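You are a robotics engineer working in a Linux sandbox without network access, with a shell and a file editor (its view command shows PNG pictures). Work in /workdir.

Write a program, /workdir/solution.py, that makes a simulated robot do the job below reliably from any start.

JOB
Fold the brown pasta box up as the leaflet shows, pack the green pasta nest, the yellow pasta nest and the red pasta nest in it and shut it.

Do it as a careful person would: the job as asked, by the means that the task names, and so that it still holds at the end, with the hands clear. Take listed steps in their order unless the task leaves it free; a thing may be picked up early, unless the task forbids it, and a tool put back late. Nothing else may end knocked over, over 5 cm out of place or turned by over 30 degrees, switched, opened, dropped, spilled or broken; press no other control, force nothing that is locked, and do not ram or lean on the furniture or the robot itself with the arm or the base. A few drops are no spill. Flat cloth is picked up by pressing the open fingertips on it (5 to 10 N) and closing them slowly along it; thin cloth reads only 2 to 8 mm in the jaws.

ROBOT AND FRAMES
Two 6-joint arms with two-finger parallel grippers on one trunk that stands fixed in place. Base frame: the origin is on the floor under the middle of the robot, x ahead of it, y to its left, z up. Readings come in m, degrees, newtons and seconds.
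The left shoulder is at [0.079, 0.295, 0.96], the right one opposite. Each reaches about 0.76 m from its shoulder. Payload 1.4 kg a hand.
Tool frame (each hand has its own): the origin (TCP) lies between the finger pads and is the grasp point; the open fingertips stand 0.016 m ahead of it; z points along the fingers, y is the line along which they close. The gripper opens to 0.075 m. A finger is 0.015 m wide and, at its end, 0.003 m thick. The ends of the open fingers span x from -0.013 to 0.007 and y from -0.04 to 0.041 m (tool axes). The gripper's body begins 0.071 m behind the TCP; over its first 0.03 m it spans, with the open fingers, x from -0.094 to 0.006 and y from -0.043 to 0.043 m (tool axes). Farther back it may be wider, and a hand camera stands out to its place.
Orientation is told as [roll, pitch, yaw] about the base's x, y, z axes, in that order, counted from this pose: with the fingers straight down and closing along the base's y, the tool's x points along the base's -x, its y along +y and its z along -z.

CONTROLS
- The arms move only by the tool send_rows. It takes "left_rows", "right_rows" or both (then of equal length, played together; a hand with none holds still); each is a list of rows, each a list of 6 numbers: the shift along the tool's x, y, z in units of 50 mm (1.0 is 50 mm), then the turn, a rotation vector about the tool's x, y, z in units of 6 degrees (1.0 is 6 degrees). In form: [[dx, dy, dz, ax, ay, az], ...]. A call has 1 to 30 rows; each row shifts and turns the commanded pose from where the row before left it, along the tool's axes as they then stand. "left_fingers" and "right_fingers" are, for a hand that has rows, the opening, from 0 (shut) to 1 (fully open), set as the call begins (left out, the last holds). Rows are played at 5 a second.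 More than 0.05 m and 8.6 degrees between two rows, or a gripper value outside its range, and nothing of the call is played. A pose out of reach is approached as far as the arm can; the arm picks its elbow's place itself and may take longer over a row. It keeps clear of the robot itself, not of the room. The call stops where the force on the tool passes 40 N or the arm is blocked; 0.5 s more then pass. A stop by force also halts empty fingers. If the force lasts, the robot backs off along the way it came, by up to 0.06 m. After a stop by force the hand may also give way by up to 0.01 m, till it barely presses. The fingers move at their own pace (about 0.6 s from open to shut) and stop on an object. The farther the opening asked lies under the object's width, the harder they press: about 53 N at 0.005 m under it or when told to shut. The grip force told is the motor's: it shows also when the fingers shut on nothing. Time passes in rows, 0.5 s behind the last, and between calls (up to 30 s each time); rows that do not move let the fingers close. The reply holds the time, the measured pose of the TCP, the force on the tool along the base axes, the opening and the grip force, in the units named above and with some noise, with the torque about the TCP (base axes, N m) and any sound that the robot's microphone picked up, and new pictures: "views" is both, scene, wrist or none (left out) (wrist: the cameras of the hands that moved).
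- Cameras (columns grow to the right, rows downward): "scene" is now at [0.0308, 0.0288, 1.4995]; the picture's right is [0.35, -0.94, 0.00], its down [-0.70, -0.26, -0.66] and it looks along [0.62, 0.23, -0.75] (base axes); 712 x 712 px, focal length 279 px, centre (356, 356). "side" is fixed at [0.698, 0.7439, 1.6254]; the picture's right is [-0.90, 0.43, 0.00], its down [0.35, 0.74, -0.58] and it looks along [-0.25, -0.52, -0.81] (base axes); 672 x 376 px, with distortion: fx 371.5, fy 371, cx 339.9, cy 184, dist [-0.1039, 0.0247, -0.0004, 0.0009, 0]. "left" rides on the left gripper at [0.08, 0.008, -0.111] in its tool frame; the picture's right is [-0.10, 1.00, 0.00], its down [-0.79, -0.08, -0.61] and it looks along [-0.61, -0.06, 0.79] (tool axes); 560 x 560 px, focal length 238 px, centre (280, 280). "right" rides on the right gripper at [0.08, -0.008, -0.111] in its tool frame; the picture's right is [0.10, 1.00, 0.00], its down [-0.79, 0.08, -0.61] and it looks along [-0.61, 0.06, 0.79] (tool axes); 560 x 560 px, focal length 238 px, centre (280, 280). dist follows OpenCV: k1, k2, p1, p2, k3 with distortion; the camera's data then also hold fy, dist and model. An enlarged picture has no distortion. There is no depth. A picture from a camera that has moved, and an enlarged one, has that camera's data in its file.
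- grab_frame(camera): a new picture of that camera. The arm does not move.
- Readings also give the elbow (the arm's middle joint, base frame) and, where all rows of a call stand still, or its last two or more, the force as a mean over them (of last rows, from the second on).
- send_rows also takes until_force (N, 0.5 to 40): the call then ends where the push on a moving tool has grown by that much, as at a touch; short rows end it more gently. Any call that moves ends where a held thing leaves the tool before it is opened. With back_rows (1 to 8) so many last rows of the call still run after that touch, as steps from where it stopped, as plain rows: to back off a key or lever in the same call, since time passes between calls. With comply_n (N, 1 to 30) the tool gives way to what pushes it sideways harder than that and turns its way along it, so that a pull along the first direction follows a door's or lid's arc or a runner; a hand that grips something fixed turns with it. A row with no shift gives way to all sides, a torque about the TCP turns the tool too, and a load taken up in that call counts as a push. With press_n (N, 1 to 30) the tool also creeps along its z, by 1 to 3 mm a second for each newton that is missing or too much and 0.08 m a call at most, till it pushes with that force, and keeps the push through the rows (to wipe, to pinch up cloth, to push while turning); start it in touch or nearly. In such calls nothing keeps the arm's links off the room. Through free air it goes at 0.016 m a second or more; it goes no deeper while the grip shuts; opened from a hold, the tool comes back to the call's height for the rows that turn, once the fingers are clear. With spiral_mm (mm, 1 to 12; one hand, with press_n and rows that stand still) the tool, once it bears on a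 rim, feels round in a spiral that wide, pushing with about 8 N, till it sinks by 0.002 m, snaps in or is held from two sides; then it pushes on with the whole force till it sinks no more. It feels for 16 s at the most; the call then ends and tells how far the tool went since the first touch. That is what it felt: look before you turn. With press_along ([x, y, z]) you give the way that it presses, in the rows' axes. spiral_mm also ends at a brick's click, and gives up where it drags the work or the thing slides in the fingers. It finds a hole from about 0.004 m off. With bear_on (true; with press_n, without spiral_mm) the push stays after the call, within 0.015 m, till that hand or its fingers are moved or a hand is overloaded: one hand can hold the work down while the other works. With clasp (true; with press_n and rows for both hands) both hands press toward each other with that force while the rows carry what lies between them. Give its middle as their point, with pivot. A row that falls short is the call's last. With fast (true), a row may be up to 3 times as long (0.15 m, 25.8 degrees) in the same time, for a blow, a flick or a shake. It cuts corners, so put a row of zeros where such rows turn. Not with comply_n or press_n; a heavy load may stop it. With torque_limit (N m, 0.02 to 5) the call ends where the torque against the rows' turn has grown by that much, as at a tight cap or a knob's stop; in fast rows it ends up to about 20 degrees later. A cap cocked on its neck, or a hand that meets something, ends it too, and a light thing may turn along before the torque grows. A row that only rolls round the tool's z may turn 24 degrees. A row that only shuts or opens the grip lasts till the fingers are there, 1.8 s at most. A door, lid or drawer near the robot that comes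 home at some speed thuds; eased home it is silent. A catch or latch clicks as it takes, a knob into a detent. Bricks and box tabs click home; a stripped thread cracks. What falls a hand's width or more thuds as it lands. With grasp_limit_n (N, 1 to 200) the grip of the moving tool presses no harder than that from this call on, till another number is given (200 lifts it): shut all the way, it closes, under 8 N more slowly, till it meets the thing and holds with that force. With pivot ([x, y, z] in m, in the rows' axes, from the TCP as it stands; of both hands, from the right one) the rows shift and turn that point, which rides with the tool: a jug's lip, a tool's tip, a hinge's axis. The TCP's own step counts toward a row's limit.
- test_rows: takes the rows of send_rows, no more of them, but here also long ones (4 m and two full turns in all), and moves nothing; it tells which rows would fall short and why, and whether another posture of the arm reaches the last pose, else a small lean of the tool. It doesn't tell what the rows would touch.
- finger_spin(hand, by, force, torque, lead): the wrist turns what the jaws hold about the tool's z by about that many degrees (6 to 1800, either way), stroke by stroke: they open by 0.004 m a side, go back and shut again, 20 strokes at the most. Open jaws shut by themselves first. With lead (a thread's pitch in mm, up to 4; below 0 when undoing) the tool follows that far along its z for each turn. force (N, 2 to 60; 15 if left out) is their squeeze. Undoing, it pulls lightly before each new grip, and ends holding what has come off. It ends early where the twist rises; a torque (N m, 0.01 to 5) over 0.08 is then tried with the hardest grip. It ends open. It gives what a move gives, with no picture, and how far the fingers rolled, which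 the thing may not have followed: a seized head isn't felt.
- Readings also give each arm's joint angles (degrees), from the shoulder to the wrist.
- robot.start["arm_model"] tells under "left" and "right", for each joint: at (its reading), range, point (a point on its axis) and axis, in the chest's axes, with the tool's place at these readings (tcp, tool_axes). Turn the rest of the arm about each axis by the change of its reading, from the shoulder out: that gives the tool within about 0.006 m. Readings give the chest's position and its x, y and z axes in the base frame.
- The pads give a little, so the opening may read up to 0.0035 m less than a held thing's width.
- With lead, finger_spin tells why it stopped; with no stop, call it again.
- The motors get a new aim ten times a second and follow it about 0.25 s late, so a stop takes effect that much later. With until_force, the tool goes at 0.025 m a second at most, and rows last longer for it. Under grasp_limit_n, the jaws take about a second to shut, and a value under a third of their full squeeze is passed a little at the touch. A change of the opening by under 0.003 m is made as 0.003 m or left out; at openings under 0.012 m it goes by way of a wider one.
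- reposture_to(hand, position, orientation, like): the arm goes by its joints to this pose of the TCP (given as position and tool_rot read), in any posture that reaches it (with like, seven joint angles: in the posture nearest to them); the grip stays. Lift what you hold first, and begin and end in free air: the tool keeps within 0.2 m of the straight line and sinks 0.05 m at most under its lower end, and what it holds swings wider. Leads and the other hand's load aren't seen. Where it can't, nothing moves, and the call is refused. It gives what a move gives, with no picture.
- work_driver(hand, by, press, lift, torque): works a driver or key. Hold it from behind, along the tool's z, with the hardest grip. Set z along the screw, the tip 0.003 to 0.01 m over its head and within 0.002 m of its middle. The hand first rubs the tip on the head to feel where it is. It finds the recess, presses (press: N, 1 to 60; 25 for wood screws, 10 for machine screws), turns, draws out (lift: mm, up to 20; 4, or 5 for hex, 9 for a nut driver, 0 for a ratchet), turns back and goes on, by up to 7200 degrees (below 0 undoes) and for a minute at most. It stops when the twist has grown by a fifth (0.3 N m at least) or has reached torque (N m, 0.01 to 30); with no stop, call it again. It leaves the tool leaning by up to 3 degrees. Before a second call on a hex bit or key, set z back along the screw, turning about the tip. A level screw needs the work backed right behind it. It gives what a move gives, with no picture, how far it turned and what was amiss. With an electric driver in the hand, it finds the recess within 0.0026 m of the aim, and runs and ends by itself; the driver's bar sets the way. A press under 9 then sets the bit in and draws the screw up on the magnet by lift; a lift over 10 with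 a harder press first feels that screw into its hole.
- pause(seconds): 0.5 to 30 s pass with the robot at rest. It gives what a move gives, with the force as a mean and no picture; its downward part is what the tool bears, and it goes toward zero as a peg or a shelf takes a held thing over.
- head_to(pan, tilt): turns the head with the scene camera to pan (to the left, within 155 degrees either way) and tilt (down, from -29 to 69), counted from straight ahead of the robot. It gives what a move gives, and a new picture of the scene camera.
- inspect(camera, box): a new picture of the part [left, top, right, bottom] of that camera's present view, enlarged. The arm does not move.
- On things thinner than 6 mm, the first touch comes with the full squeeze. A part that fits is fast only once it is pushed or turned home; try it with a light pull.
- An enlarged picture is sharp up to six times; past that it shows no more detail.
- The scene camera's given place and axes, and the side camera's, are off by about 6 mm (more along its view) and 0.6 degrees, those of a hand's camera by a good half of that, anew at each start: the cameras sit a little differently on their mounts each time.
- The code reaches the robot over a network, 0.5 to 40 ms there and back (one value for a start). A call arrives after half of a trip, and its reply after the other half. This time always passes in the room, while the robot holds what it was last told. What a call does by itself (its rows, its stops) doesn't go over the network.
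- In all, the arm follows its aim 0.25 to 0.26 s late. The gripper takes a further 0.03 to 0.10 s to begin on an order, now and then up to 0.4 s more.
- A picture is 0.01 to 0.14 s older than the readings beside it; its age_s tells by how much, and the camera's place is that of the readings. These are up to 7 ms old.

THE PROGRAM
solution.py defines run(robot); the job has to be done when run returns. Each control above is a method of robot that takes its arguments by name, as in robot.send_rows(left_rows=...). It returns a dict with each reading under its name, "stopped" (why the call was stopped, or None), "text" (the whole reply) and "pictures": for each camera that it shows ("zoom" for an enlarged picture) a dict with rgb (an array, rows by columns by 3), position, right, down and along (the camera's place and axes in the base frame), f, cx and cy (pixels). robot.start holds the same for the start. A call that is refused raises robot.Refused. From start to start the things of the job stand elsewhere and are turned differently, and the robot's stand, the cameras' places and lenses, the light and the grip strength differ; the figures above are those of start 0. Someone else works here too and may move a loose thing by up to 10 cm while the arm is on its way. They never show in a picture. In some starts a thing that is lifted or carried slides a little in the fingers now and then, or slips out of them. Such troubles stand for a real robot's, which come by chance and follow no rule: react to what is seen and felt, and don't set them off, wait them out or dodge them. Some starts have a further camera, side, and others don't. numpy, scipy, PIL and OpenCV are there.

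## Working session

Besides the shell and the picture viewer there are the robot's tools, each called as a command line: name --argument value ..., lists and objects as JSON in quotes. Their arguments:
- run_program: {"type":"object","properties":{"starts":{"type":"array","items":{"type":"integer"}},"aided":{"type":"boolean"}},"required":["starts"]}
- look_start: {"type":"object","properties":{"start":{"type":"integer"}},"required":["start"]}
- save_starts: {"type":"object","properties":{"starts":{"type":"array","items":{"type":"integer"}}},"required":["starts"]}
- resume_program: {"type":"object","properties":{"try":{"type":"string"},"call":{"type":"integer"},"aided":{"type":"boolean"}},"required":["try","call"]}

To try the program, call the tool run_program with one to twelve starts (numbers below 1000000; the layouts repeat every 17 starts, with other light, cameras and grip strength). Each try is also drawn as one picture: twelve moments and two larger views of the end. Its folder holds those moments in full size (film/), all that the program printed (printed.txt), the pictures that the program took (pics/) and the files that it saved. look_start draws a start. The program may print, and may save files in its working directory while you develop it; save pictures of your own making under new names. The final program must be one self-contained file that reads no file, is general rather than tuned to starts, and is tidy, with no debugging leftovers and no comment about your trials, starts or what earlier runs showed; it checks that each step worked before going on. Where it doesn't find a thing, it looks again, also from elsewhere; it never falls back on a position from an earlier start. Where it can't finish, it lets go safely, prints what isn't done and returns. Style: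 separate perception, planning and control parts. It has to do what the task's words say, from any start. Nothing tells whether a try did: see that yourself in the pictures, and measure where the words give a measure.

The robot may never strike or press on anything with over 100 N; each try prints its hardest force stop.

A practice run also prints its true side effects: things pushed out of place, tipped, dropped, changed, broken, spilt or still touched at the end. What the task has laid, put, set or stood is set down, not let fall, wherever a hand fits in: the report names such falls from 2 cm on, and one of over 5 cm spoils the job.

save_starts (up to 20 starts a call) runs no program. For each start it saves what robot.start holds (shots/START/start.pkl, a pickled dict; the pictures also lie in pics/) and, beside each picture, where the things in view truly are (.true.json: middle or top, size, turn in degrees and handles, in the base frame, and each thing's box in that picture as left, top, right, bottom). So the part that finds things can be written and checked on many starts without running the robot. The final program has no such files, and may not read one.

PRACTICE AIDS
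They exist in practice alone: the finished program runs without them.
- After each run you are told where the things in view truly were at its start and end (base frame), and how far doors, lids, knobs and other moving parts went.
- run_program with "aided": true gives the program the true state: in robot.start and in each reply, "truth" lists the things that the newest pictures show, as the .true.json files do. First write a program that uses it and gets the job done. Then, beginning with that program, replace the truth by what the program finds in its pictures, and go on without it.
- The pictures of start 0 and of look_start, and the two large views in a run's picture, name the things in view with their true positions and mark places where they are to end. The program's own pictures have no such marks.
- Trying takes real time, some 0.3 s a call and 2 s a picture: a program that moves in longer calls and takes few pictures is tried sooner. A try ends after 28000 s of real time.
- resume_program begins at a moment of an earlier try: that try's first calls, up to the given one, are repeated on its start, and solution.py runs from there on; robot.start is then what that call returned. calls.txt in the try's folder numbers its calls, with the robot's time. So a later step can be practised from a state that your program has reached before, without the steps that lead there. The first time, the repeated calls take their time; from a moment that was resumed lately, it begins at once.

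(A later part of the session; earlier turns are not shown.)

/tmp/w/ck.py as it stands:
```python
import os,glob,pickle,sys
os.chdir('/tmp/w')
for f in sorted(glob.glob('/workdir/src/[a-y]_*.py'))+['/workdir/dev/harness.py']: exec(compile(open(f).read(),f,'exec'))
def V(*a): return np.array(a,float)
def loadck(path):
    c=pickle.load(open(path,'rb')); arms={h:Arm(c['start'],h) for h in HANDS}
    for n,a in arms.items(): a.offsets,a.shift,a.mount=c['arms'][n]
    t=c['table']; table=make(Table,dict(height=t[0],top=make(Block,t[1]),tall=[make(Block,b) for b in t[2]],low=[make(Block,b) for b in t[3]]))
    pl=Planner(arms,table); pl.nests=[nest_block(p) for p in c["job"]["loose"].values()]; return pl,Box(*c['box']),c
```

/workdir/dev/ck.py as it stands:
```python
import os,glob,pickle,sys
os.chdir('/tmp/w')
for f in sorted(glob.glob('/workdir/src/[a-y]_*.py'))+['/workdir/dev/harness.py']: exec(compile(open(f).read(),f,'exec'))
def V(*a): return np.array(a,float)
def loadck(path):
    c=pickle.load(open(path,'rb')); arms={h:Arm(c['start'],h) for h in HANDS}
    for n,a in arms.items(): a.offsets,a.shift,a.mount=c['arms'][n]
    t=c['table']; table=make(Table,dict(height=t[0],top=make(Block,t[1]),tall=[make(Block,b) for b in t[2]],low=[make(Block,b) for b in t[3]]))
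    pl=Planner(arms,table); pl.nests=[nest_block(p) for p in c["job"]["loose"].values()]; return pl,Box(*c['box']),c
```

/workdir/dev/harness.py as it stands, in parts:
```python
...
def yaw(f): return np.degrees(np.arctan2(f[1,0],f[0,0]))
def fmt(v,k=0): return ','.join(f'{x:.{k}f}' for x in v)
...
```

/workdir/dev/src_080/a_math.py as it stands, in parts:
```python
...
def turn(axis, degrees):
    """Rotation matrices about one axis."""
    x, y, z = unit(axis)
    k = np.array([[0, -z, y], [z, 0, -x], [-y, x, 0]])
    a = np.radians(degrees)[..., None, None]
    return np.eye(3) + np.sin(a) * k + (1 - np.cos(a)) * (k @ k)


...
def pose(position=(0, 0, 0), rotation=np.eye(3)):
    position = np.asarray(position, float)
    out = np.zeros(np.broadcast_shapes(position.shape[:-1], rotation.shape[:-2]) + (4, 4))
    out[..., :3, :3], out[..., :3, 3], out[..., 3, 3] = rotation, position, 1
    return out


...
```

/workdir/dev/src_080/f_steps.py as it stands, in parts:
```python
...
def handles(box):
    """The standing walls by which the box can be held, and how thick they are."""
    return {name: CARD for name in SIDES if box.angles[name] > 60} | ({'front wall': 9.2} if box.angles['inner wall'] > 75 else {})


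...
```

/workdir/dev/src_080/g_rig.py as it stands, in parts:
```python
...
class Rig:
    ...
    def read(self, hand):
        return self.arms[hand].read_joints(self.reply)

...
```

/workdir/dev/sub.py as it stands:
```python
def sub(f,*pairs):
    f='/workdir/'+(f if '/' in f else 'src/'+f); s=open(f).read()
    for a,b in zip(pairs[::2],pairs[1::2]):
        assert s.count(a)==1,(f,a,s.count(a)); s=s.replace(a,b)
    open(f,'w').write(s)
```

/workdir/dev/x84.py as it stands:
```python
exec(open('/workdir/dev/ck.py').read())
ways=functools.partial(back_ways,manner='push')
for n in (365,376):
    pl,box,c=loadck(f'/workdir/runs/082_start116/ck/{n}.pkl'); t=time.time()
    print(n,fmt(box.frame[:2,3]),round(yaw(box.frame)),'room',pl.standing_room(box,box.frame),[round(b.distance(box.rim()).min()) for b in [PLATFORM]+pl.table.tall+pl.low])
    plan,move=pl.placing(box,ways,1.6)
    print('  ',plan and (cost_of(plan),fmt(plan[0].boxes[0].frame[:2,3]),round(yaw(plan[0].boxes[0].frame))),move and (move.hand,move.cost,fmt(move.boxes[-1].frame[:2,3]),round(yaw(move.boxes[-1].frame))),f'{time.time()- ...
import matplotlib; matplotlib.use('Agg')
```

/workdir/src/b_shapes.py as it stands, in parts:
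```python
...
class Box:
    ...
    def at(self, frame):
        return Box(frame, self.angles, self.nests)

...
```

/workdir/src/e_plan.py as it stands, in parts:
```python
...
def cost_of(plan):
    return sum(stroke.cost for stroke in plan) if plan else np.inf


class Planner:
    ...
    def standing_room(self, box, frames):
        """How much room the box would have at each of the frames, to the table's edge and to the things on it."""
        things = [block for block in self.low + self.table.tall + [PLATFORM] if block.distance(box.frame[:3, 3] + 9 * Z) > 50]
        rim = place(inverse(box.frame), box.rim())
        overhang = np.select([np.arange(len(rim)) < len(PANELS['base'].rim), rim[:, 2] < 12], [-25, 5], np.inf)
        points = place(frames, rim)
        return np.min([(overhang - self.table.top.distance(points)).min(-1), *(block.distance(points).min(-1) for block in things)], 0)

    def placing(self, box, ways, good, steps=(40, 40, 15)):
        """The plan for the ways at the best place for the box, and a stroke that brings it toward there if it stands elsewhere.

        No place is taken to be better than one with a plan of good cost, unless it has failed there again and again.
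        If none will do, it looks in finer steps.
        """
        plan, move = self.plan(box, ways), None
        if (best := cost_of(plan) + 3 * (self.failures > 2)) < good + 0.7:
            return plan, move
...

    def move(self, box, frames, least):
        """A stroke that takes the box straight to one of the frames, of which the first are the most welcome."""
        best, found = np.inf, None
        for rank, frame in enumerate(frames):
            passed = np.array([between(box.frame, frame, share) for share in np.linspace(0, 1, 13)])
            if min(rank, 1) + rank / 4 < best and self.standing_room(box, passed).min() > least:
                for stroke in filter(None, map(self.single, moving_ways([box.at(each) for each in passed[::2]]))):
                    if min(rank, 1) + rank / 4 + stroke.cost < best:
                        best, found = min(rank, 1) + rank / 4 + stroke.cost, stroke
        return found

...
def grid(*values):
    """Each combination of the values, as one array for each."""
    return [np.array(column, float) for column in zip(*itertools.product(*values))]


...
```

```bash
cd /workdir && cat src/f_steps.py
```

```text
# ======================================================================================
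# Planning: the steps of the leaflet
# ======================================================================================
# Each function gives the ways to hold the box, then the ways to make each stroke that is still needed.
# A flat panel is first nudged up by friction on its edge. Then its crease is broken, and at last set by folding it
# far past its place, for it keeps only a little over half of its fold.

SIDES = ['left side', 'right side']
FRONT = ['front wall', 'wall top', 'inner wall']
LID = ['back wall', 'lid', 'flap']
LOCKED = dict.fromkeys(SIDES + ['left front ear', 'right front ear'], 89) | dict(zip(FRONT, (90, 81, 98)))
SHUT = dict(zip(LID, (90, 90, 85)))
KEPT = 0.58
AJAR = 58
NUDGE_LEANS = {-14: 0, -10: 0.3, -5: 2.5}
BREAK_LEANS = {0: 0.4, 8: 0.1, 16: 0}
SET_LEANS = {0: 0.1, 8: 0, 16: 0}
NEST_PLACES = [(-46, -18), (46, -18), (0, 37)]


def bent(box, names, rows):
    return [box.folded(dict(zip(names, row))) for row in np.reshape(rows, (len(rows), -1))]


def edge_points(name, spread):
    panel = PANELS[name]
    edge = panel.crease + panel.outward * panel.length
    return [(*(edge + panel.axis * along)[:2], abs(along) / 120) for along in (-spread, 0, spread)]


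def stiff_crease_strokes(box, name, top, depth):
    """The strokes that fold a side or a wing to top."""
    now, lever, points, touched = box.angles[name], PANELS[name].length - 1, edge_points(name, 22), family(name)
    strokes = []
    if now < 10:
        angles = np.array([0, 0, 4, 8, 13, 18, 24, 30])
        lifts = np.r_[-6, (40 + 9 * angles[1:]) / lever]
        strokes.append(pushing(bent(box, [name], angles), name, points, 0, lifts, 17, NUDGE_LEANS, touched).meant('nudge', {name: 11}))
    if now < 33:
        angles = np.r_[max(now, 9), np.linspace(max(now, 9), 76, 7)]
        lifts = np.interp(angles - angles[0], [0, 19, 53, 67], [0, 390, 390, 280]) / lever
        inward = np.r_[0, np.interp(angles[1:], [10, 50, 76], [9.5, 6.5, 4])]
        strokes.append(pushing(bent(box, [name], angles), name, points, 5.5, lifts, inward, BREAK_LEANS, touched).meant('push', {name: 42}))
    angles = np.linspace(max(now, 42) - 7, top, 8)
    lifts = np.interp(angles - angles[0], [15, 55, 105], [0, 130, 200]) / (lever - depth)
    last = pushing(bent(box, [name], angles), name, points, depth, lifts, 0, SET_LEANS, touched)
    return strokes + [last.meant('set', {name: max(now, KEPT * top - 2)})]


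def weak_crease_strokes(box, name, points, top):
    """A nudge for the wall top or the flap, and a push that folds it to top, by the far edge of what hangs on it."""
    touched, now = family(name), max(box.angles[name], 11)
    nudge = pushing(bent(box, [name], [0, 0, 4, 9, 17, 27, 38, 49]), touched[-1], points, 0, [-6, 1, 1.2, 1.6, 2.5, 3.6, 4.5, 4.8],
                    [14, 14, 14, 14, 14, 13, 11, 9], NUDGE_LEANS, touched)
    push = pushing(bent(box, [name], np.r_[now, np.linspace(now, top, 7)]), touched[-1], points, 7, [0, 0, 2, 4, 4.5, 4, 3, 2.5],
                   [0, 4, 4, 3, 2, 0, 0, 0], BREAK_LEANS, touched)
    return nudge.meant('nudge', {name: 18}), push.meant('push', {name: 52})


def laying_hold(box, chain, name, top, spots, force):
    """Ways to lay a chain of panels flat, and hold it there while the named crease is folded to top."""
    boxes = bent(box, chain, np.outer([1, 0.5, 0], [box.angles[each] for each in chain]))
    return pressing(boxes + [boxes[-1].folded({name: top})], chain[-1], spots, -force * Z)


def side_ways(box, name, top):
    way = PANELS[name].outward[0]
    spots = [(-way * x, y, abs(x - 10) / 150) for x in (-10, 20, 50) for y in (-45, 0, 45)]
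    return pressing(bent(box, [name], [0, top]), 'base', spots, -20 * Z), *stiff_crease_strokes(box, name, top, 15)


def ear_ways(box, name, top):
    now, panel = box.angles[name], PANELS[name]
    way, end = np.sign(panel.crease[:2])
    upright, point = box.folded({panel.parent: 88}), (way * 100, end * 115)
    spots = [(x, y, 0) for x in (-45, 0, 45) for y in (-40, 0, 40)] + [(x, -end * y, 0.1) for x in (-45, 0, 45) for y in (110, 160)]
    strokes = []
    if now < 33:
        angles = np.r_[-22, np.linspace(0, 80, 7)]
        forces, slack = np.interp(angles, [0, 25, 60, 80], [0, 3, 3, 1]), np.interp(angles, [-22, 0, 40], [14, 9, 5])
        strokes.append(sweeping(bent(upright, [name], angles), name, point, 16, forces, slack).meant('push', {name: 40}))
    angles = np.linspace(max(now, 40) - 18, top, 10)
    forces = np.interp(angles - angles[0], [18, 53, 133], [0, 1, 2.5])
    strokes.append(sweeping(bent(upright, [name], angles), name, point, 19, forces, 10).meant('set', {name: KEPT * top}))
    return pressing(bent(box, [name], [0, top]), 'base', spots, -12 * Z), *strokes


def top_ways(box):
    """The crease under the wall top is broken while the front wall is held flat, for the ears would give way to its stiffness."""
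    flat = box.folded({'front wall': 0, 'wall top': box.angles['wall top'] + box.angles['inner wall'], 'inner wall': 0})
    nudge, push = weak_crease_strokes(flat, 'wall top', [(x, -181, 0.1) for x in (-48, 48)] + edge_points('inner wall', 18), 110)
    spots = [(x, y, (y + 96) / 60) for x in (-70, -14, 0, 14, 70) for y in (-87, -96)]
    return laying_hold(box, FRONT[:1], 'wall top', 110, spots, 19), *([nudge] if flat.angles['wall top'] < 4 else []), push


def front_ways(box):
    """The front wall is raised by the inner wall, which is held by its faces."""
    wall, top, inner = (box.angles[name] for name in FRONT)
    walls, slopes = np.linspace(wall, 88, 8), np.linspace(np.clip(wall + top + inner, 68, 100), 124, 8)
    boxes = bent(box, FRONT[:2], np.c_[walls, slopes - walls - inner])
    forces = np.array([shape.panel('front wall')[:3, 2] for shape in boxes]) * np.c_[[0, 3, 4.5, 4.5, 4.5, 4, 3, 2]]
    spots = [(x, y, abs(x) / 150 + max(y - 50, 0) / 150) for x in (-60, -30, 0, 30, 60) for y in (30, 50, 68)]
    hoist = pinching(boxes, 'inner wall', CARD, 70, forces).meant('hoist', {'front wall': 46})
    return pressing(bent(box, FRONT[:1], [0, 90]), 'base', spots, -16 * Z), hoist


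def prop_ways(box, name):
    """A side that has sagged as its ears were folded is stood upright again."""
    return None, lugging([box], name, CARD)


def roll_ways(box):
    """The inner wall is rolled over the ears, unless it hangs down inside already, and is squeezed home.

    The finger begins near the wall top, where it raises the front wall, and then wipes along toward the inner wall's edge.
    """
    wall, top, inner = (box.angles[name] for name in FRONT)
    leaning = 4 * (wall + top + inner > 130)
    # front wall, wall top, inner wall, where on that the fingertip lies, and its force
    rows = np.array([(wall, top, inner, -140, leaning), ((wall + 86) / 2, top + 6, inner, -140, leaning),
                     (86, min(top + 16, 82 - inner), inner, -145, leaning), (87, 82 - inner, inner, -163, leaning),
                     (88, 80, 14, -165, 3), (88, 80, 24, -166, 5), (88, 80, 34, -167, 6), (88, 80, 45, -167, 6), (88, 80, 56, -167, 5)])
    manner, rows = ('squeeze', rows[-1:]) if wall + top + inner > 235 else ('roll', rows)
    boxes = bent(box, FRONT, rows[:, :3])
    path = np.array([place(shape.panel('inner wall'), (0, point, -1)) for shape, point in zip(boxes, rows[:, 3])])
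    path[0] -= 38 * max(cosd(wall + top + inner), 0) * box.frame[:3, 1]
    roll = rolling(boxes, path, -np.outer(rows[:, 4], Z), 62, FRONT)
    spots = [(x, y, abs(x) / 150) for x in (-30, 0, 30) for y in (50, 100, 140)]
    return pressing(bent(box, FRONT, [(50, 0, 0), (90, 90, 0)]), 'base', spots, -14 * Z), roll.meant(manner, LOCKED)


def wing_ways(box, name, top):
    way = PANELS[name].outward[0]
    spots = [(-way * x, y, abs(x - 10) / 150) for x in (-10, 20, 50) for y in (160, 195, 230)]
    return laying_hold(box, LID[:2], name, top, spots, 20), *stiff_crease_strokes(box.folded({'back wall': 0, 'lid': 0}), name, top, 10)


def flap_ways(box, top):
    """The flap is nudged if it is flat, and else folded to top."""
    nudge, push = weak_crease_strokes(box.folded({'back wall': 0, 'lid': 0}), 'flap', edge_points('flap', 35), top)
    spots = [(x, y, abs(x) / 150 + (205 - y) / 200) for x in (-35, 0, 35) for y in (160, 180, 205)]
    return laying_hold(box, LID[:2], 'flap', 100, spots, 18), nudge if box.angles['flap'] < 11 else push


def base_hold(box):
    spots = [(x, y, abs(x) / 150) for x in (-60, -30, 0, 30, 60) for y in (-40, -25)]
    return pressing([box, box.folded({'back wall': 88, 'lid': 27})], 'base', spots, -16 * Z)


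def back_ways(box, manner):
    """The back wall is raised, with the lid, by a finger under the flap's edge."""
    wall, lid, flap = (box.angles[name] for name in LID)
    # back wall, lid, how much more the flap bends, and the fingers' lean
    if flap < 35:
        rows = [(5, 3, 2, 33), (11, 8, 4, 37), (19, 15, 6, 40), (28, 24, 8, 41), (38, 32, 8, 41), (50, 32, 8, 40), (62, 30, 8, 38),
                (75, 28, 8, 35), (88, 26, 8, 32)]
    else:
        rows = [(12, 4, 5, 36), (24, 6, 5, 41), (36, 8, 5, 41), (48, 10, 5, 41), (59, 12, 5, 40), (70, 14, 5, 38), (80, 17, 5, 35),
                (90, 22, 5, 32)]
    rows = np.array([(wall, lid, 0, 30)] + [row for row in rows if row[0] + row[1] > wall + lid + 5]) + [0, 0, flap, 0]
    boxes, path, forces = bent(box, LID, rows[:, :3]), [], []
    for shape, lean in zip(boxes, rows[:, 3]):
        frame, fingers = inverse(box.frame) @ shape.panel('flap'), np.array([0, -sind(lean), -cosd(lean)])
        path.append((place(frame, (0, 308.5, 0)) + 9 * (fingers if fingers @ frame[:3, 2] < 0 else -frame[:3, 1]))[1:])
        forces.append(0.6 * unit([-path[-1][1], path[-1][0] - 76.5]))
    forces = np.array(forces)
    forces[:3, 0] -= np.array([1, 0.8, 0.4]) * (2.5 if flap < 35 else 1)
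    lift = tracing(boxes, path, rows[:, 3], forces, -1, family('back wall'), (-30, 0, 30))
    return base_hold(box), lift.meant(manner, zip(LID, (40, 6)))


def lay_ways(box):
    spots = [(x, y, abs(x) / 100 + (y - 170) / 200) for x in (-30, 0, 30) for y in (170, 190, 220)]
    shapes = np.outer(np.linspace(1, 0, 5), [box.angles[name] for name in LID[:2]])
    return base_hold(box), pressing(bent(box, LID[:2], shapes), 'lid', spots, -4 * Z).meant('lay', zip(LID, (3, 3)))


def free_places(box):
    """The nests' places that are not taken, shifted away from nests that stand too near."""
    spots = np.transpose(grid(range(-52, 53, 2), range(-30, 42)))
    room = cdist(spots, [*box.nests.values(), (0, 999)]).min(1) - 2 * NEST_RADIUS
    for wanted in NEST_PLACES:
        away = np.linalg.norm(spots - wanted, axis=1)
        best = np.argmin(away + 3 * np.maximum(13 - room, 0) + 999 * (away > 25))
        if room[best] > 2:
            yield place(box.frame, (*spots[best], CARD))


def packing_ways(box, foot):
    """The free place that is farthest from the robot is filled first, so that the hand need not reach over a nest."""
    free = list(free_places(box))
    if not free:
        raise Trouble('no place is left in the box')
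    ends = [(*end, 1.2 * rank) for rank, end in enumerate(sorted(free, key=lambda end: -np.hypot(*end[:2])))]
    return None, carrying(box, foot, ends).meant('carry')


def fetching_ways(box, foot, depots):
    """A nest that is too remote to be gripped well is raked nearer."""
    return None, raking(box, foot, depots(foot, box) or [(*foot - X, np.inf)]).meant('slide')


def flap_edge(box):
    return place(box.panel('flap'), (0, 308.5, 0))


def on_lid(wall, lid, along, force, lean):
    """A step of the lid's push: its shape, the leading fingertip's place and force (y, z), and the fingers' lean."""
    frame = Box(np.eye(4)).folded({'back wall': wall, 'lid': lid}).panel('lid')
    return wall, lid, *place(frame, (PANELS['lid'].crease[1] + along) * Y)[1:], *force * frame[1:3, 2], lean


def on_wall(wall, lid, force):
    """A step in which the trailing fingertip pushes the back wall, and the leading one keeps off the lid."""
    frame, lean = Box(np.eye(4)).folded({'back wall': wall}).panel('back wall'), min(137 - wall, 80)
    return wall, lid, *(place(frame, 118 * Y)[1:] + (FULL_GAP + 2) * np.array([-cosd(lean), sind(lean)])), *force * frame[1:3, 2], lean


def lid_push(box):
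    """The leading finger of the open hand lays the lid over, and the other one comes to stand behind the back wall.

    A lid that is folded already would jam its wings on the ears, unless that other finger stands the wall up first.
    """
    wall, lid, flap = (box.angles[name] for name in LID)
    closing = [on_lid(90, *row) for row in ((AJAR, 65, 4.5, 38), (60, 65, 5, 37), (64, 64, 5.5, 36), (68, 62, 6, 35), (74, 61, 11, 35),
                                            (80, 60, 16, 34), (86, 60, 12, 31), (90, 60, 10, 28))]
    if lid > 28:
        first = on_lid(wall - 2, lid - 4, 70, 0, 80)
        rows = [first] + [on_wall(angle, lid, min((angle - 48) / 7, 5)) for angle in np.linspace(max(wall + 5, 57), 90, 6)] + closing
    else:
        rows = [on_lid(*row) for row in ((wall - 4, lid - 3, 100, 0, 50), (56, 8, 90, 1, 46), (70, 10, 80, 1.5, 42), (82, 13, 72, 2, 40),
                                         (90, 20, 68, 3, 38), (90, 34, 66, 4, 38), (90, 46, 66, 5, 38))] + closing
    rows = np.array(rows)
    boxes = [shape.folded({'flap': max(flap, 100 * (shape.angles['lid'] > 62))}) for shape in bent(box, LID[:2], rows[:, :2])]
    push = tracing(boxes, rows[:, 2:4], rows[:, 6], rows[:, 4:6], -1, family('back wall'), spins=(-90, 90))
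    leading = np.sign(push.tools[:, 0, :3, 1] @ -box.frame[:3, 1])[:, None] * FULL_GAP / 2 * Y
    push.tools, push.spots, push.gap = push.tools @ pose(-leading)[:, None], push.spots + leading, FULL_GAP
    return push.meant('shut', SHUT)


def shutting_ways(box):
    """One hand lays the lid over. The other backs the front wall, and then tucks the flap in behind it.

    Its fingers take the flap's edge upright, and lean more and more so that their thick part keeps off the lid.
    """
    back = tracing(bent(box, LID[:2], [(90, 30), (90, 45), (90, AJAR)]), [(-79, 35)] * 3, [0] * 3, [(3, 0)] * 3, 1, FRONT,
                   extras={8: 0.2, 16: 0.1, 24: 0, 32: 0, 40: 0.1}, spins=range(-135, 136, 45))
    flap = box.angles['flap']
    # lid, flap, the fingers' force and lean, and how far they reach past the flap's edge
    rows = np.array([(AJAR, flap, 0, 0, 12), (AJAR, max(flap, 66), 1, 0, 12), (AJAR, max(flap, 80), 2, 5, 12), (AJAR, 94, 2.5, 12, 11),
                     (60, 102, 2.5, 18, 10), (64, 104, 3, 22, 8), (68, 104, 3, 24, 6)])
    boxes, leans = bent(box.folded({'back wall': 90}), LID[1:], rows[:, :2]), rows[:, 3]
    edges = place(inverse(box.frame), np.array([flap_edge(shape) for shape in boxes]))[:, 1:]
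    tuck = tracing(boxes, edges + rows[:, 4:] * np.c_[sind(leans), -cosd(leans)], leans, rows[:, 2:3] * [1, 0], 1, FRONT + LID,
                   extras={-5: 0.6, 0: 0, 5: 0.1, 10: 0.5}, spins=(-100, -90, -80, 80, 90, 100), floor=WALL + 8)
    return lid_push(box), back, tuck


def pressing_home_ways(box):
    """A lid whose flap has gone in part way only needs a press."""
    spots = [(x, y, abs(x) / 100 + abs(y - 215) / 100) for x in (-30, 0, 30) for y in (195, 215, 235)]
    return None, pressing([box, box.folded(SHUT)], 'lid', spots, -14 * Z).meant('slide')


def handles(box):
    """The standing walls by which the box can be held, and how thick they are."""
    return {name: CARD for name in SIDES if box.angles[name] > 60} | ({'front wall': 9.2} if box.angles['inner wall'] > 75 else {})


def moving_ways(boxes):
    """Ways to bring the box along a path: by a standing wall, or else with a finger on the blank."""
    spots = [(x, y, np.hypot(x, y - 50) / 100) for x in (-30, 0, 30) for y in (20, 50, 80)]
    force = -6 * Z + 3.5 * unit(boxes[-1].frame[:3, 3] - boxes[0].frame[:3, 3])
    return [lugging(boxes, *wall) for wall in handles(boxes[0]).items()] or [pressing(boxes, 'base', spots, force).meant('slide')]
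```

```bash
cd /workdir && cat > /tmp/w/g1.py <<'EOF'
exec(open('/workdir/dev/ck.py').read())
ways=functools.partial(back_ways,manner='push')
for n in (365,376):
  for steps in ((40,40,15),(17,17,7),(25,25,10)):
    pl,box,c=loadck(f'/workdir/runs/082_start116/ck/{n}.pkl'); t=time.time()
    plan,move=pl.placing(box,ways,1.6,steps)
    print(n,steps,fmt(box.frame[:2,3]),round(yaw(box.frame)),'->',plan and (round(cost_of(plan),2),fmt(plan[0].boxes[0].frame[:2,3]),round(yaw(plan[0].boxes[0].frame))),move and (move.hand,round(move.cost,2),fmt(move.boxes[-1].frame[:2,3]),round(yaw(move.boxes[-1].frame))),f'{time.time()-t:.0f}s',flush=True)
EOF
timeout 560 python /tmp/w/g1.py; cat dev/dry.py; cat dev/mc.py
```

```text
365 (40, 40, 15) 471,174 49 -> (np.float64(2.41), '311,294', -176) ('left', np.float64(0.0), '311,294', -176) 8s
365 (17, 17, 7) 471,174 49 -> (np.float64(1.69), '454,123', 35) ('left', np.float64(0.0), '454,123', 35) 3s
365 (25, 25, 10) 471,174 49 -> (np.float64(1.81), '471,124', 39) ('left', np.float64(0.0), '471,124', 39) 2s
376 (40, 40, 15) 317,175 20 -> None None 15s
376 (17, 17, 7) 317,175 20 -> None None 10s
376 (25, 25, 10) 317,175 20 -> (np.float64(1.82), '442,100', 30) ('left', np.float64(0.01), '442,100', 30) 3s
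"""Kinematic dry run: dry.py N... (layouts)"""
import os,sys,glob,pickle; os.makedirs(d:=f'/tmp/dry{sys.argv[1]}',exist_ok=True); os.chdir(d)
for f in sorted(glob.glob('/workdir/src/[a-y]_*.py'))+['/workdir/dev/harness.py']+os.environ.get('X','').split(): exec(compile(open(f).read(),f,'exec'))
L=pickle.load(open('/workdir/dev/layouts.pkl','rb'))
class Fake:
    Refused=KeyError
    def __init__(s,S): s.start=S; s.r=dict(S,stopped=None,text=''); s.a={h:Arm(S,h) for h in HANDS}; s.T={h:s.a[h].read_pose(S) for h in HANDS}
    def out(s,dt):
        s.r=dict(s.r,t=s.r['t']+dt)
        for h,T in s.T.items(): s.r[h+'_position']=T[:3,3]/1000; s.r[h+'_tool_rot']=Rotation.from_matrix(T[:3,:3]*[-1,1,-1]).as_euler('xyz',degrees=True)
        return s.r
    def send_rows(s,**k):
        for h in HANDS:
            for r in k.get(h+'_rows',[]):
                assert np.linalg.norm(r[:3])<=1 and np.linalg.norm(r[3:])*6<8.6,r
                s.T[h]=s.T[h]@twist(np.array(r)*np.r_[[50]*3,[np.radians(6)]*3]); n=len(k[h+'_rows'])
            if h+'_fingers' in k: s.r[h+'_finger_gap']=max(k[h+'_fingers']*0.075,0.054*(k['grasp_limit_n']==6))
        return s.out(0.5+0.2*n)
    def pause(s,seconds): return s.out(seconds)
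def prepare(j):
    h=j.hands; h.go({k:Arm.REST for k in HANDS},FAST); h.box,j.table,n=L[N]; h.planner=Planner(h.arms,j.table); j.loose={c:p-24*Z for c,p in n.items()}; j.mind_nests()
    for hand in HANDS:
        for q in h.planner.lookouts(hand,j.box,8,h.outline(other(hand))): h.travel(hand,q,FULL_GAP)
        h.park(Arm.REST)
Job.prepare=prepare; Job.check_box=lambda j:None; Job.gauge_flap=lambda j,h:0; Rig.resync=lambda s:None; Job.check_nest=lambda j,*a:np.zeros(3); Job.look_for_nests=lambda j:j.mind_nests()
Eyes.find_box=lambda e,box,*a:(box.folded({n:np.float64(v) for n,v in box.angles.items()}),0.4); Rig.push=lambda *a:np.zeros(3); checkpoint=lambda j:None
@wrap(Hands,'perform')
def _(s,old,plan,**k):
    keep=Arm.STIFFNESS,Arm.GIVE; Arm.STIFFNESS=keep[0]*1e3; Arm.GIVE=keep[1]*0
    try: old()
    finally: Arm.STIFFNESS,Arm.GIVE=keep
    if plan[-1].manner=='roll': s.clicks=2
    if plan[0].manner=='carry' or plan[0].manner=='slide' and Dev.step>12:
        j=Dev.job; c=min(j.loose,key=lambda c:np.linalg.norm(j.loose[c]-plan[0].points[0])); p=plan[0].points[-1].copy(); p[2]=j.table.floor(p); j.loose[c]=p
        if in_box(s.box,p): del j.loose[c]; s.box=s.box.holding(s.box.nests|{c:place(inverse(s.box.frame),p)[:2]})
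for N in map(int,sys.argv[1:]):
    _log=open(f'/tmp/dry{N}.txt','w'); Dev.step=Dev.calls=0; t=time.time(); develop(Fake(pickle.load(open(f'/workdir/shots/{N}/start.pkl','rb'))),**eval('dict(%s)'%os.environ.get('A','')))
    ls=open(f'/tmp/dry{N}.txt').read().split('\n'); step=''
    print(N,f'calls {Dev.calls} real {time.time()-t:.0f}',end=': ')
    for i,l in enumerate(ls):
        if l.startswith('=='): step=l.split(' t=')[0][3:]
        if 'MISHAP' in l or 'TROUBLE' in l or 'DONE' in l or 'withdraw' in l: print(f'[{step}]',l.strip(),end='; ')
        if 'CRASH' in l: print('\n'.join([x for x in ls[i:] if x.strip(' ^~')][-3:]))
    print(flush=True)
"""X file for dry.py: logs the least swept room of arm and hand to the lid; MC=n runs random box poses from step 12 on"""
WORST={}
@wrap(Rig,'play')
def _(s,old,paths,pace=STEADY,gaps=None,**k):
    if s.box is not None and s.box.angles['back wall']>20 and Dev.step>=12:
        rows=s._rows({h:np.atleast_2d(a) for h,a in paths.items()},8); bl=s.box.blocks(); bl=[bl[n] for n in family('back wall')]
        for h,q in rows.items():
            arm=s.arms[h]; q=arm.true_joints(q); kind=Dev.kind if pace<FAST else 'free'
            a=clearance(arm.chain.balls(q),bl).min(); WORST['arm '+kind]=min(WORST.get('arm '+kind,999),a)
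            if kind in('carry','free','rake'):
                b=clearance(carry(arm.tool(q),hand_balls(s.gap(h))),bl).min()
                if kind!='free' or Dev.kind in('carry','rake'): WORST['hand '+kind]=min(WORST.get('hand '+kind,999),b)
            if kind=='carry' and s.holds_nest(h): WORST['nest']=min(WORST.get('nest',999),clearance(carry(arm.tool(q),np.array([[0,0,12,27.]])),bl).min())
    return old()
Dev.kind=''
@wrap(Hands,'perform')
def _(s,old,plan,**k):
    Dev.kind='rake' if plan[0].manner=='slide' and Dev.step>12 else plan[-1].manner if plan[0].manner=='hold' else plan[0].manner
    WORST['n '+Dev.kind]=WORST.get('n '+Dev.kind,0)+1
    return old()
_develop=develop
def develop(robot,**k):
    names=[n for n,_ in Job(robot).steps()]; first=names.index('packing the green nest')
    rnd=np.random.default_rng(N+int(os.environ.get('SEED',0)))
    for trial in range(int(os.environ.get('MC',2))):
        WORST.clear(); t=time.time()
        j=Dev.job=Job(Fake(robot.start)); h=j.hands; h.go({k:Arm.WATCH for k in HANDS},FAST); b0,j.table,n=L[N]; h.planner=Planner(h.arms,j.table)
        j.loose={c:p-24*Z for c,p in n.items()}; j.mind_nests()
        ang={k:90. for k in NAMES}|LOCKED|{'back wall':38.,'lid':rnd.uniform(4,12),'flap':50.}
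        while True:
            f=pose((rnd.uniform(400,560),rnd.uniform(20,200),b0.frame[2,3]),turn(Z,rnd.uniform(float(os.environ.get('YAW',10)),135))); b=Box(f,ang)
            if N==14 and trial==0 and 'YAW' in os.environ: b=Box(*pickle.load(open('/tmp/w/b116.pkl','rb'))); f=b.frame; break
            if h.planner.standing_room(b,f)>12 and min(x.distance(f[:3,3]+9*Z) for x in h.planner.low+j.table.tall)>60: break
        h.box=b; res='ok'
        try:
            for i,(name,step) in enumerate(j.steps()):
                if i>=first: Dev.step=i; step()
        except (Trouble,Mishap) as e: res=f'TROUBLE {name} {e}'
        print(N,trial,fmt(f[:2,3]),round(yaw(f)),res,f'{time.time()-t:.0f}s',' '.join(f'{k}={v:.0f}' for k,v in sorted(WORST.items()) if k[:2]=='n ' or v<12),flush=True)
```

```bash
cd /workdir && cat src/d_w_table.py && cat dev/harness.py
```

```text
# ======================================================================================
# Perception: the table and the nests
# ======================================================================================

NEST_HUES = {'green': 88, 'yellow': 44, 'red': 8}


class Chart:
    """What a picture shows of a level plane, as seen from straight above, scale mm to a cell."""

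    def __init__(self, view, centre, reach, scale):
        self.corner, self.scale = centre - [reach, reach, 0], scale
        self.points = self.at(np.moveaxis(np.mgrid[:int(2 * reach / scale), :int(2 * reach / scale)], 0, -1))
        self.rgb = cv2.remap(view.rgb, view.project(self.points).astype('f4'), None, cv2.INTER_LINEAR)
        self.shown = view.shows(self.points.reshape(-1, 3)).reshape(self.rgb.shape[:2])
        logs = cv2.GaussianBlur(np.log(self.rgb.astype('f4') + 12), (0, 0), 0.7)
        self.slopes = np.array(np.gradient(logs, axis=(0, 1)))

    def at(self, cells):
        return self.corner + self.scale * np.concatenate([cells, 0 * cells[..., :1]], -1)

    def cells(self, points):
        cells = np.clip(np.round((points - self.corner)[..., :2] / self.scale), 0, len(self.rgb) - 1).astype(int)
        return cells[..., 0], cells[..., 1]

    def hull(self, mask):
        """The corners of the convex outline of the cells, anticlockwise."""
        ring = cv2.convexHull(np.argwhere(mask).astype('i4'))
        return self.at(cv2.approxPolyDP(ring, 6 / self.scale, True)[:, 0].astype(float))


def opened(mask, radius):
    return cv2.morphologyEx(mask.astype('u1'), cv2.MORPH_OPEN, disc(radius)) > 0


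def closed(mask, radius):
    return cv2.morphologyEx(mask.astype('u1'), cv2.MORPH_CLOSE, disc(radius)) > 0


def patches(mask, least):
    _, labels, stats, _ = cv2.connectedComponentsWithStats(mask.astype('u1'), connectivity=4)
    return [labels == i for i in np.argsort(-stats[:, 4]) if i and stats[i, 4] >= least]


class Table:
    """The bare part of the table, which is the smooth area round the blank, and what stands beside it."""

    def __init__(self, view, box):
        self.height = box.frame[2, 3]
        chart = Chart(view, np.array([550, 0, self.height]), 760, 3.0)
        blank = np.min([block.distance(chart.points) for block in box.blocks().values()], 0)
        sharp = np.square(chart.slopes).sum(0).max(-1) > 0.042 ** 2
        cloth = np.median(chart.rgb[(blank > 10) & (blank < 40) & chart.shown], 0)
        pallor = chart.rgb.min(-1) / (chart.rgb.max(-1) + 1.0)
        light = chart.rgb[..., 1] > 0.7 * cloth[1]
        pale = light & (pallor > 0.6 * cloth.min() / cloth.max() + 0.4) & (chart.rgb.max(-1) < 240)
        smooth, bare = (next(patch for patch in patches(opened(~closed(sharp, 4) & chart.shown & mask | (blank < 14), 4), 1)
                             if patch[chart.cells(box.frame[:3, 3])]) for mask in (True, ~pale))
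        self.top = self._open_ended(chart, chart.hull(bare))
        rest = opened(~smooth & chart.shown, 5)
        papers = patches(closed(rest & light & (pallor > 0.72), 5), 3000)
        printed = max(papers, default=rest & False, key=lambda patch: (patch & sharp).sum())
        self.tall = [self._stand(chart.hull(printed), box.frame[:3, 3])] if printed.any() else []
        self.low = [Block(pose(self.height * Z), chart.hull(patch)[:, :2], 0, BOARD)
                    for patch in patches(rest & (self.top.distance(chart.points) < -10), 150) if printed[patch].mean() < 0.2]

    @staticmethod
    def _open_ended(chart, ring):
        """The outline without those of its sides behind which the view is blocked."""
        top = Block(np.eye(4), ring[:, :2], -1000, 2000)
        beyond = np.linspace(ring, np.roll(ring, -1, 0), 9) + 25 * np.c_[top.normals, np.zeros(len(ring))]
        seen = chart.shown[chart.cells(beyond)].mean(0) > 0.7
        top.outline, top.normals = top.outline[seen], top.normals[seen]
        return top

    @staticmethod
    def _stand(ring, seen_from):
        """A card that leans back from the side of its outline that faces the box."""
        runs = np.roll(ring, -1, 0) - ring
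        first = np.argmax(dot(np.cross(runs, Z), unit(seen_from - ring.mean(0))))
        frame = pose(ring[first], pointing(Z, runs[first]) @ turn(X, -22))
        return Block(frame, rectangle(-10, np.linalg.norm(runs[first]) + 10, 0, 200), -80, 310)

    def floor(self, point):
        """The height of what a nest at the point stands on."""
        boards = [block for block in self.low if np.ptp(block.outline, axis=0).max() > 150]
        return self.height + BOARD * any(block.distance(np.r_[point[:2], self.height]) < 10 for block in boards)


def find_nests(view, centre, reach):
    """The middles of the nests' tops, by colour, taken to lie at the height of centre."""
    chart = Chart(view, centre, reach, 1.0)
    down, right = chart.slopes.mean(-1) * cv2.erode(chart.shown.astype('u1'), disc(2))
    strength = np.hypot(down, right) ** 2 + 0.05 ** 2
    v, u = np.mgrid[-28:29, -28:29]
    ring = ((np.hypot(u, v) > 5) & (np.hypot(u, v) < NEST_RADIUS)).astype('f4')
    ring /= ring.sum()
    angles = 2 * np.arctan2(u, v)
    rings = (cv2.filter2D((down ** 2 - right ** 2) / strength, -1, ring * np.cos(angles))
             + cv2.filter2D(2 * down * right / strength, -1, ring * np.sin(angles)))
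    found = {}
    for row, column in sorted(np.argwhere((rings == cv2.dilate(rings, disc(30))) & (rings > 0.32)), key=lambda cell: rings[tuple(cell)]):
        near = np.linalg.norm(chart.points - chart.points[row, column], axis=-1) < NEST_RADIUS - 4
        hue, saturation, _ = cv2.cvtColor(chart.rgb[near & chart.shown].mean(0).astype('f4')[None, None], cv2.COLOR_RGB2HSV)[0, 0]
        if saturation > 0.25:
            found[min(NEST_HUES, key=lambda name: -cosd(hue - NEST_HUES[name]))] = chart.points[row, column]
    return found


def in_box(box, point):
    return bool(np.all(np.abs(place(inverse(box.frame), point)[:2]) < (85, 70)))


def nests_in(view, table, box, centre, reach):
    """The feet of the nests that a picture shows within reach of the centre, by colour."""
    eye, found = view.frame[:3, 3], {}
    for colour, top in find_nests(view, np.r_[centre[:2], table.height + BOARD / 2 + NEST_HEIGHT], reach).items():
        floor = table.height + CARD if in_box(box, top) else table.floor(top)
        found[colour] = eye + (top - eye) * (floor + NEST_HEIGHT - eye[2]) / (top[2] - eye[2]) - NEST_HEIGHT * Z
    return found


# ---------------------------------------------------------------- development harness
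import pickle,time,traceback,os
np.set_printoptions(precision=1, suppress=True, linewidth=170)
_log=open('log.txt','w')
def log(*a): print(*a,file=_log,flush=True)
SHORT={'left side':'L','right side':'R','left front ear':'lf','right front ear':'rf','left back ear':'lb','right back ear':'rb','front wall':'F','wall top':'T','inner wall':'I','back wall':'B','lid':'D','flap':'P','left wing':'lw','right wing':'rw'}
TRUE={'lid flap':'flap','left lid wing':'left wing','right lid wing':'right wing'}
def mem(): import resource; return resource.getrusage(resource.RUSAGE_SELF).ru_maxrss//1024
def yaw(f): return np.degrees(np.arctan2(f[1,0],f[0,0]))
def fmt(v,k=0): return ','.join(f'{x:.{k}f}' for x in v)
def show(a): return ' '.join(f'{k}={a[n]:.0f}' for n,k in SHORT.items() if abs(a.get(n,0))>0.5)
class Dev:
    truth=False; fresh=[]; calls=0; angles={}; frame=None; tilt=0; nests={}; map=np.eye(4); looks=[]; job=None; step=0; t=0; spots={}; said=''; trace=[]; tag=None
class Proxy:
    def __init__(s,robot): s.last=''; s.r=robot; s.start=robot.start; s.Refused=robot.Refused; s.note(robot.start)
    def note(s,r):
        Dev.t=r.get('t',Dev.t)
        if 'truth' in r: Dev.fresh=Dev.fresh*(s.last=='inspect')+[TRUE.get(t['name'][16:],t['name'][16:]) for t in r['truth']]
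        for t in r.get('truth',[]):
            n=t['name'][16:]; n=TRUE.get(n,n)
            if t['name']=='brown pasta box': Dev.frame=pose([t['centre'][0]*1000,t['centre'][1]*1000,750],turn(Z,t['yaw'])); Dev.tilt=t['tilt']
            elif t['name'].startswith('brown pasta box') and n in PANELS: Dev.angles[n]=t['now']
            elif t['name'].endswith('pasta nest'): Dev.nests[t['name'].split()[0]]=np.r_[np.array(t['centre'])*1000-12*Z,t['tilt']]
    def __getattr__(s,name):
        def call(**k):
            Dev.calls+=1; r=getattr(s.r,name)(**k); s.note(r); s.last=name
            for l in r['text'].split('\n'):
                if 'heard' in l or 'out of reach' in l: log('   !!',l[:120] if 'heard' in l else l[:300],len(k.get('left_rows',k.get('right_rows',[]))))
            if r.get('stopped'): log('   STOP',Dev.calls,str(r['stopped'])[:90])
            return r
        return call
def true_box(box): return box if Dev.frame is None else Box(Dev.map@Dev.frame,dict(Dev.angles),box.nests)
def wrap(cls,name):
    def deco(f):
        old=getattr(cls,name); setattr(cls,name,lambda s,*a,**k:f(s,lambda:old(s,*a,**k),*a,**k))
    return deco
@wrap(Rig,'play')
def _(s,old,paths,pace=STEADY,gaps=None,**k):
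    ok=old()
    if pace<FAST and s.box is not None:
        b=true_box(s.box); out=[]
        for h in paths:
            spot=Dev.spots.get(h,TIP*Z); out.append(f"{h[0]} {fmt(place(inverse(b.frame)@s.tool(h),spot))} F{fmt(b.frame[:3,:3].T@s.push(h,spot))} R{np.linalg.norm(s.reply[h+'_contact_force']):.0f}"+(f" g{s.gap(h):.0f}" if s.gap(h)>1.5 else ''))
        Dev.trace.append(dict(call=Dev.calls,tag=Dev.tag,frame=b.frame,angles=dict(Dev.angles),**{h:(s.read(h),s.aims[h],s.reply[h+'_contact_force'],s.reply[h+'_torque'],Dev.spots.get(h)) for h in paths}))
        now=show(Dev.angles).split()+([f'@{fmt(b.frame[:2,3])},{yaw(b.frame):.0f}']+[f'tilt{Dev.tilt}']*(Dev.tilt>0) if Dev.frame is not None else [])
        log('     .',Dev.calls,' | '.join(out),'||',' '.join(x for x in now if x not in Dev.said)); Dev.said=now
    return ok
for _n in ('_lift','_hoist','_push','_roll','_squeeze','_lay','_lug','_carry','_slide','_shut'):
    @wrap(Hands,_n)
    def _(s,old,k,*a,**kw):
        Dev.spots[k.hand]=k.spot; log('    ',k.manner); return old()
@wrap(Hands,'perform')
def _(s,old,plan,**k):
    for k in plan[::-1]: Dev.spots[k.hand]=k.spot
    d=lambda k:f"{k.manner}:{k.hand[0]}{k.cost:.1f} z({fmt((s.box.frame[:3,:3].T@k.tools[0,:3,2])*100)})x({fmt((s.box.frame[:3,:3].T@k.tools[0,:3,0])*10)})"
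    log('  PLAN',' '.join(map(d,plan)),*([fmt(plan[0].boxes[-1].frame[:2,3]),round(yaw(plan[0].boxes[-1].frame))] if plan[0].manner in('lug','slide') else []))
    try: return old()
    except Mishap as e: log('  MISHAP',e); raise
@wrap(Rig,'resync')
def _(s,old):
    a=set(s.astray); lag=lambda:[fmt(np.degrees(s.read(h)-s.aims[h]),1) for h in sorted(a)]; b=lag(); t=Dev.t; old()
    if a: log('  resync',b,'>',lag(),s.astray,f'{Dev.t-t:.1f}s')
@wrap(Hands,'withdraw')
def _(s,old): log('  withdraw'); old()
def record(kind,view,*a): Dev.looks.append((kind,Dev.calls-2*(kind=='box'),view.frame,view.f,view.centre,np.packbits(view.open),*a))
@wrap(Eyes,'zoom')
def _(s,old,*a): Dev.view=old(); return Dev.view
@wrap(Eyes,'from_hand')
def _(s,old,*a): Dev.view=old(); return Dev.view
@wrap(Eyes,'watch')
def _(s,old,hand,box):
    v=old(); raw=s.rig.arms[hand].eye(s.rig.read(hand),s.rig.aims[hand]); d=place(v.frame@inverse(raw),box.frame[:3,3])-box.frame[:3,3]
    Dev.side.append((hand,Dev.calls,raw,v.f,v.centre,np.packbits(v.open))); Dev.note+=f' {hand[0]}{np.linalg.norm(d):.0f}/{agreement(v,box)[0]:.2f}'; return v
@wrap(Eyes,'find_box')
def _(s,old,box,worked,usual):
    t=time.process_time(); Dev.side=[]; Dev.note=''
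    try: found,q=old()
    except Trouble:
        if not Dev.truth: raise
        found,q=box,0.3; log('  LOST')
    tb=true_box(found); stale={n:found.angles[n] for n in SHORT if n not in Dev.fresh}; tb=tb.folded(stale); pack=lambda b:(b.frame,b.angles,b.nests); record('box',Dev.view,pack(box),worked,pack(tb),pack(found),Dev.side[-2:])
    e=inverse(tb.frame)@found.frame; bad={n:found.angles[n]-tb.angles[n] for n in SHORT if abs(found.angles[n]-tb.angles[n])>2.5}
    log(f'  LOOK #{Dev.calls} t={Dev.t:.0f} q={q:.2f}{Dev.note} @{fmt(found.frame[:2,3])},{yaw(found.frame):.0f} err {fmt(e[:2,3],1)},{yaw(e):.1f} [{show(bad)}] cpu {time.process_time()-t:.0f}:',show(tb.angles),*(['stale',*map(SHORT.get,stale)] if 0<len(stale)<14 else []))
    if Dev.truth=='big':
        fix={n:tb.angles[n] for n,v in bad.items() if abs(v)>15 and n not in FRONT[1:]}; far=np.linalg.norm(e[:2,3])>5 or abs(yaw(e))>3
        if fix or far: log('  REPAIR',show(fix),far); found=tb if far or 'front wall' in fix else found.folded(fix)
    elif Dev.truth: found=tb if np.linalg.norm(e[:2,3])>4 or abs(yaw(e))>2 else tb.at(found.frame)
    return found,q
@wrap(Job,'check_box')
def _(s,old):
    try: old()
    finally: log(f'    check {agreement(Dev.view,s.box)[0]:.2f}/{s.quality:.2f}')
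@wrap(Eyes,'find_lid')
def _(s,old,hand,box):
    f=old(); v=Dev.view; tb=true_box(box); pack=lambda b:(b.frame,b.angles,b.nests); record('lid',v,pack(box),pack(tb),pack(f))
    e=lambda b:fmt(place(inverse(box.frame),flap_edge(b))[1:]); log(f'    lid plan {e(box)} seen {e(f)} true {e(tb)} q={agreement(v,f,family("lid"))[0]:.2f}'); return f
@wrap(Job,'check_nest')
def _(s,old,colour,hand):
    try: old(); log('    nest off',find_nests(Dev.view,s.loose[colour]+0.7*NEST_HEIGHT*Z,70)[colour]-s.loose[colour])
    finally: record('nest',Dev.view,colour,s.loose[colour],{c:place(Dev.map,p[:3]) for c,p in Dev.nests.items()})
@wrap(Job,'look_for_nests')
def _(s,old):
    if Dev.step==0 and Dev.frame is not None: Dev.map=s.box.frame@inverse(Dev.frame)
    old(); all_=s.loose|{c:place(s.box.frame,(*p,CARD)) for c,p in s.box.nests.items()}
    log(f'  NESTS #{Dev.calls}',*[f"{c} {fmt(s.box.nests.get(c,p))}"+(f" err {fmt(p-place(Dev.map,Dev.nests[c][:3]))}"+(f" tilt{Dev.nests[c][3]}" if Dev.nests[c][3] else '') if c in Dev.nests else '')+';' for c,p in all_.items()])
    checkpoint(s)
@wrap(Job,'look')
def _(s,old,*a): old(); checkpoint(s)
def plain(b): return dict(vars(b))
def checkpoint(j):
    h=j.hands; os.makedirs('ck',exist_ok=True)
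    pickle.dump(dict(step=Dev.step,map=Dev.map,arms={n:(a.offsets,a.shift,a.mount) for n,a in h.arms.items()},start=Dev.start,aims=h.aims,clicks=h.clicks,box=(h.box.frame,h.box.angles,h.box.nests),
        skews=j.eyes.skews,astray=h.astray,eyes=(j.eyes.error,{k:(v if k!='rgb' else np.zeros(v.shape[:2]+(0,),'u1')) for k,v in j.eyes.picture.items()}),table=(j.table.height,plain(j.table.top),[plain(b) for b in j.table.tall],[plain(b) for b in j.table.low]),
        job={k:v for k,v in vars(j).items() if k not in('hands','eyes','table')}),open(f'ck/{Dev.calls}.pkl','wb'))
    pickle.dump(Dev.looks,open('looks.pkl','wb'))
def make(cls,d): o=cls.__new__(cls); vars(o).update(d); return o
def restore(p,path):
    c=pickle.load(open(path,'rb')); now=p.start; Dev.start=c['start']; p.start=Dev.start|{'pictures':{h:v|{'rgb':np.zeros((560,560,0),'u1')} for h,v in Dev.start['pictures'].items()}}; j=Job(p); h=j.hands; h.reply=now
    for n,a in h.arms.items(): a.offsets,a.shift,a.mount=c['arms'][n]
    h.aims,h.clicks,h.box=c['aims'],c['clicks'],Box(*c['box']); j.eyes.error,j.eyes.picture=c['eyes']; j.eyes.skews=c.get('skews',j.eyes.skews); h.astray=c.get('astray',set(HANDS)); vars(j).update(c['job'])
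    t=c['table']; j.table=make(Table,dict(height=t[0],top=make(Block,t[1]),tall=[make(Block,b) for b in t[2]],low=[make(Block,b) for b in t[3]])); h.planner=Planner(h.arms,j.table); j.mind_nests()
    Dev.map,Dev.step,Dev.calls=c['map'],c['step'],int(os.path.basename(path)[:-4])
    if 'left_position' not in now: h.reply=p.pause(seconds=0.5)
    return j
def develop(robot,truth=True,resume=None,first=None,last=99,extra=None,only=range(99)):
    Dev.truth=truth; p=Proxy(robot)
    if isinstance(resume,str) and not resume.startswith('/'):
        def off(r):
            run,call=r.split(':'); ls=open(f'/workdir/runs/{run}/calls.txt').read().split('\n'); return min(abs(float(l.split()[1])-robot.start['t']) for l in ls if l.split()[:1]==[call]) if 't' in robot.start else 0
        run,call=min(resume.split(),key=off).split(':'); resume=f'/workdir/runs/{run}/ck/{call}.pkl'; log('resume',resume,robot.start.get('t'),list(robot.start)[:6])
    if resume: j=restore(p,resume)
    else:
        Dev.start={k:v for k,v in robot.start.items() if k not in('pictures','truth')}|{'pictures':{h:{k:v for k,v in robot.start['pictures'][h].items() if k!='rgb'} for h in HANDS}}; j=Job(p); j.hands.astray=set(HANDS)
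    Dev.job=j
    try:
        for i,(name,step) in enumerate(j.steps()):
            if (Dev.step if first is None else first)<=i<=last and i in only:
                Dev.step=i; log(f'== {i} {name} t={Dev.t:.0f} mem={mem()}'); step()
        if extra: extra(j)
        log('DONE',f't={Dev.t:.0f} cpu={time.process_time():.0f} mem={mem()}')
    except (Trouble,Mishap) as e: log('TROUBLE',e); j.let_go()
    except Exception: log('CRASH',traceback.format_exc()[-900:])
    pickle.dump(Dev.trace,open('trace.pkl','wb'))
    pickle.dump(Dev.looks,open('looks.pkl','wb'))
```

```bash
cd /workdir && cp -r src dev/src_084 && python - <<'EOF'
exec(open('/workdir/dev/sub.py').read())
s=open('/workdir/src/e_plan.py').read()
a=s.index('    def placing(self, box, ways, good, steps=(40, 40, 15)):')
b=s.index('    def move(self, box, frames, least):')
new='''    def shifts(self, box, steps, least):
        """The places to which the box can be brought, the nearest first: the effort, and the frames that lead back from there."""
        places = np.transpose(grid(range(-7, 8), range(-7, 8), range(-9, 10) if handles(box) else [0])) * steps
        frames = pose(places * [1, 1, 0]) @ box.frame @ pose(rotation=turn(Z, places[:, 2]))
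        free = np.concatenate([self.standing_room(box, part) for part in np.array_split(frames, 25)]) > least
        places, frames = places[free], frames[free]
        pairs = KDTree(places / steps).query_pairs(1.1, np.inf, output_type='ndarray').T
        lengths = np.linalg.norm((places[pairs[0]] - places[pairs[1]]) / (200, 200, 60), axis=1)
        start = np.abs(places).sum(1).argmin()
        efforts, before = dijkstra(csr_matrix((lengths, pairs), (len(places),) * 2), False, start, True)
        for goal in np.argsort(efforts)[1:np.isfinite(efforts).sum()]:
            path = [goal]
            while before[path[-1]] != start:
                path.append(before[path[-1]])
            yield 0.7 + efforts[goal], frames[path]

    def placing(self, box, ways, good):
        """The plan for the ways at the best place for the box, and a stroke that brings it toward there if it stands elsewhere.

        No place is taken to be better than one with a plan of good cost, unless it has failed there again and again.
        If none will do, or only a remote one, it looks in finer steps.
        """
        plan, move = self.plan(box, ways), None
        if (best := cost_of(plan) + 3 * (self.failures > 2)) < good + 0.7:
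            return plan, move
        least = min(self.standing_room(box, box.frame), 12) - 1
        shapes = [box] + [choices.boxes[-1] for choices in ways(box) if choices]
        for steps in ((40, 40, 15), (25, 25, 10), (17, 17, 7)):
            for effort, frames in self.shifts(box, steps, least):
                if effort + good >= best:
                    break
                there = min(self.standing_room(shape, frames[0]) for shape in shapes) > 12 and self.plan(box.at(frames[0]), ways)
                if effort + cost_of(there) < best and (toward := self.move(box, frames, least - 4)):
                    best, plan, move = effort + cost_of(there), there, toward
            if best < cost_of(plan) + 2.7:
                break
        return plan, move

'''
open('/workdir/src/e_plan.py','w').write(s[:a]+new+s[b:])
EOF
timeout 500 python dev/x84.py
```

```text
365 471,174 49 room 18.556802130904995 [43, 19, 44, 88, 93, 137]
   (np.float64(1.8121538200412428), '471,124', 39) ('left', np.float64(0.0), '471,124', 39) 10s
376 317,175 20 room 14.12085087225372 [28, 14, 133, 177, 166, 192]
   (np.float64(1.818730961181877), '442,100', 30) ('left', np.float64(0.014825632998118177), '442,100', 30) 9sTraceback (most recent call last):
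  File "/workdir/dev/x84.py", line 8, in <module>
    import matplotlib; matplotlib.use('Agg')
    ^^^^^^^^^^^^^^^^^
ModuleNotFoundError: No module named 'matplotlib'
```

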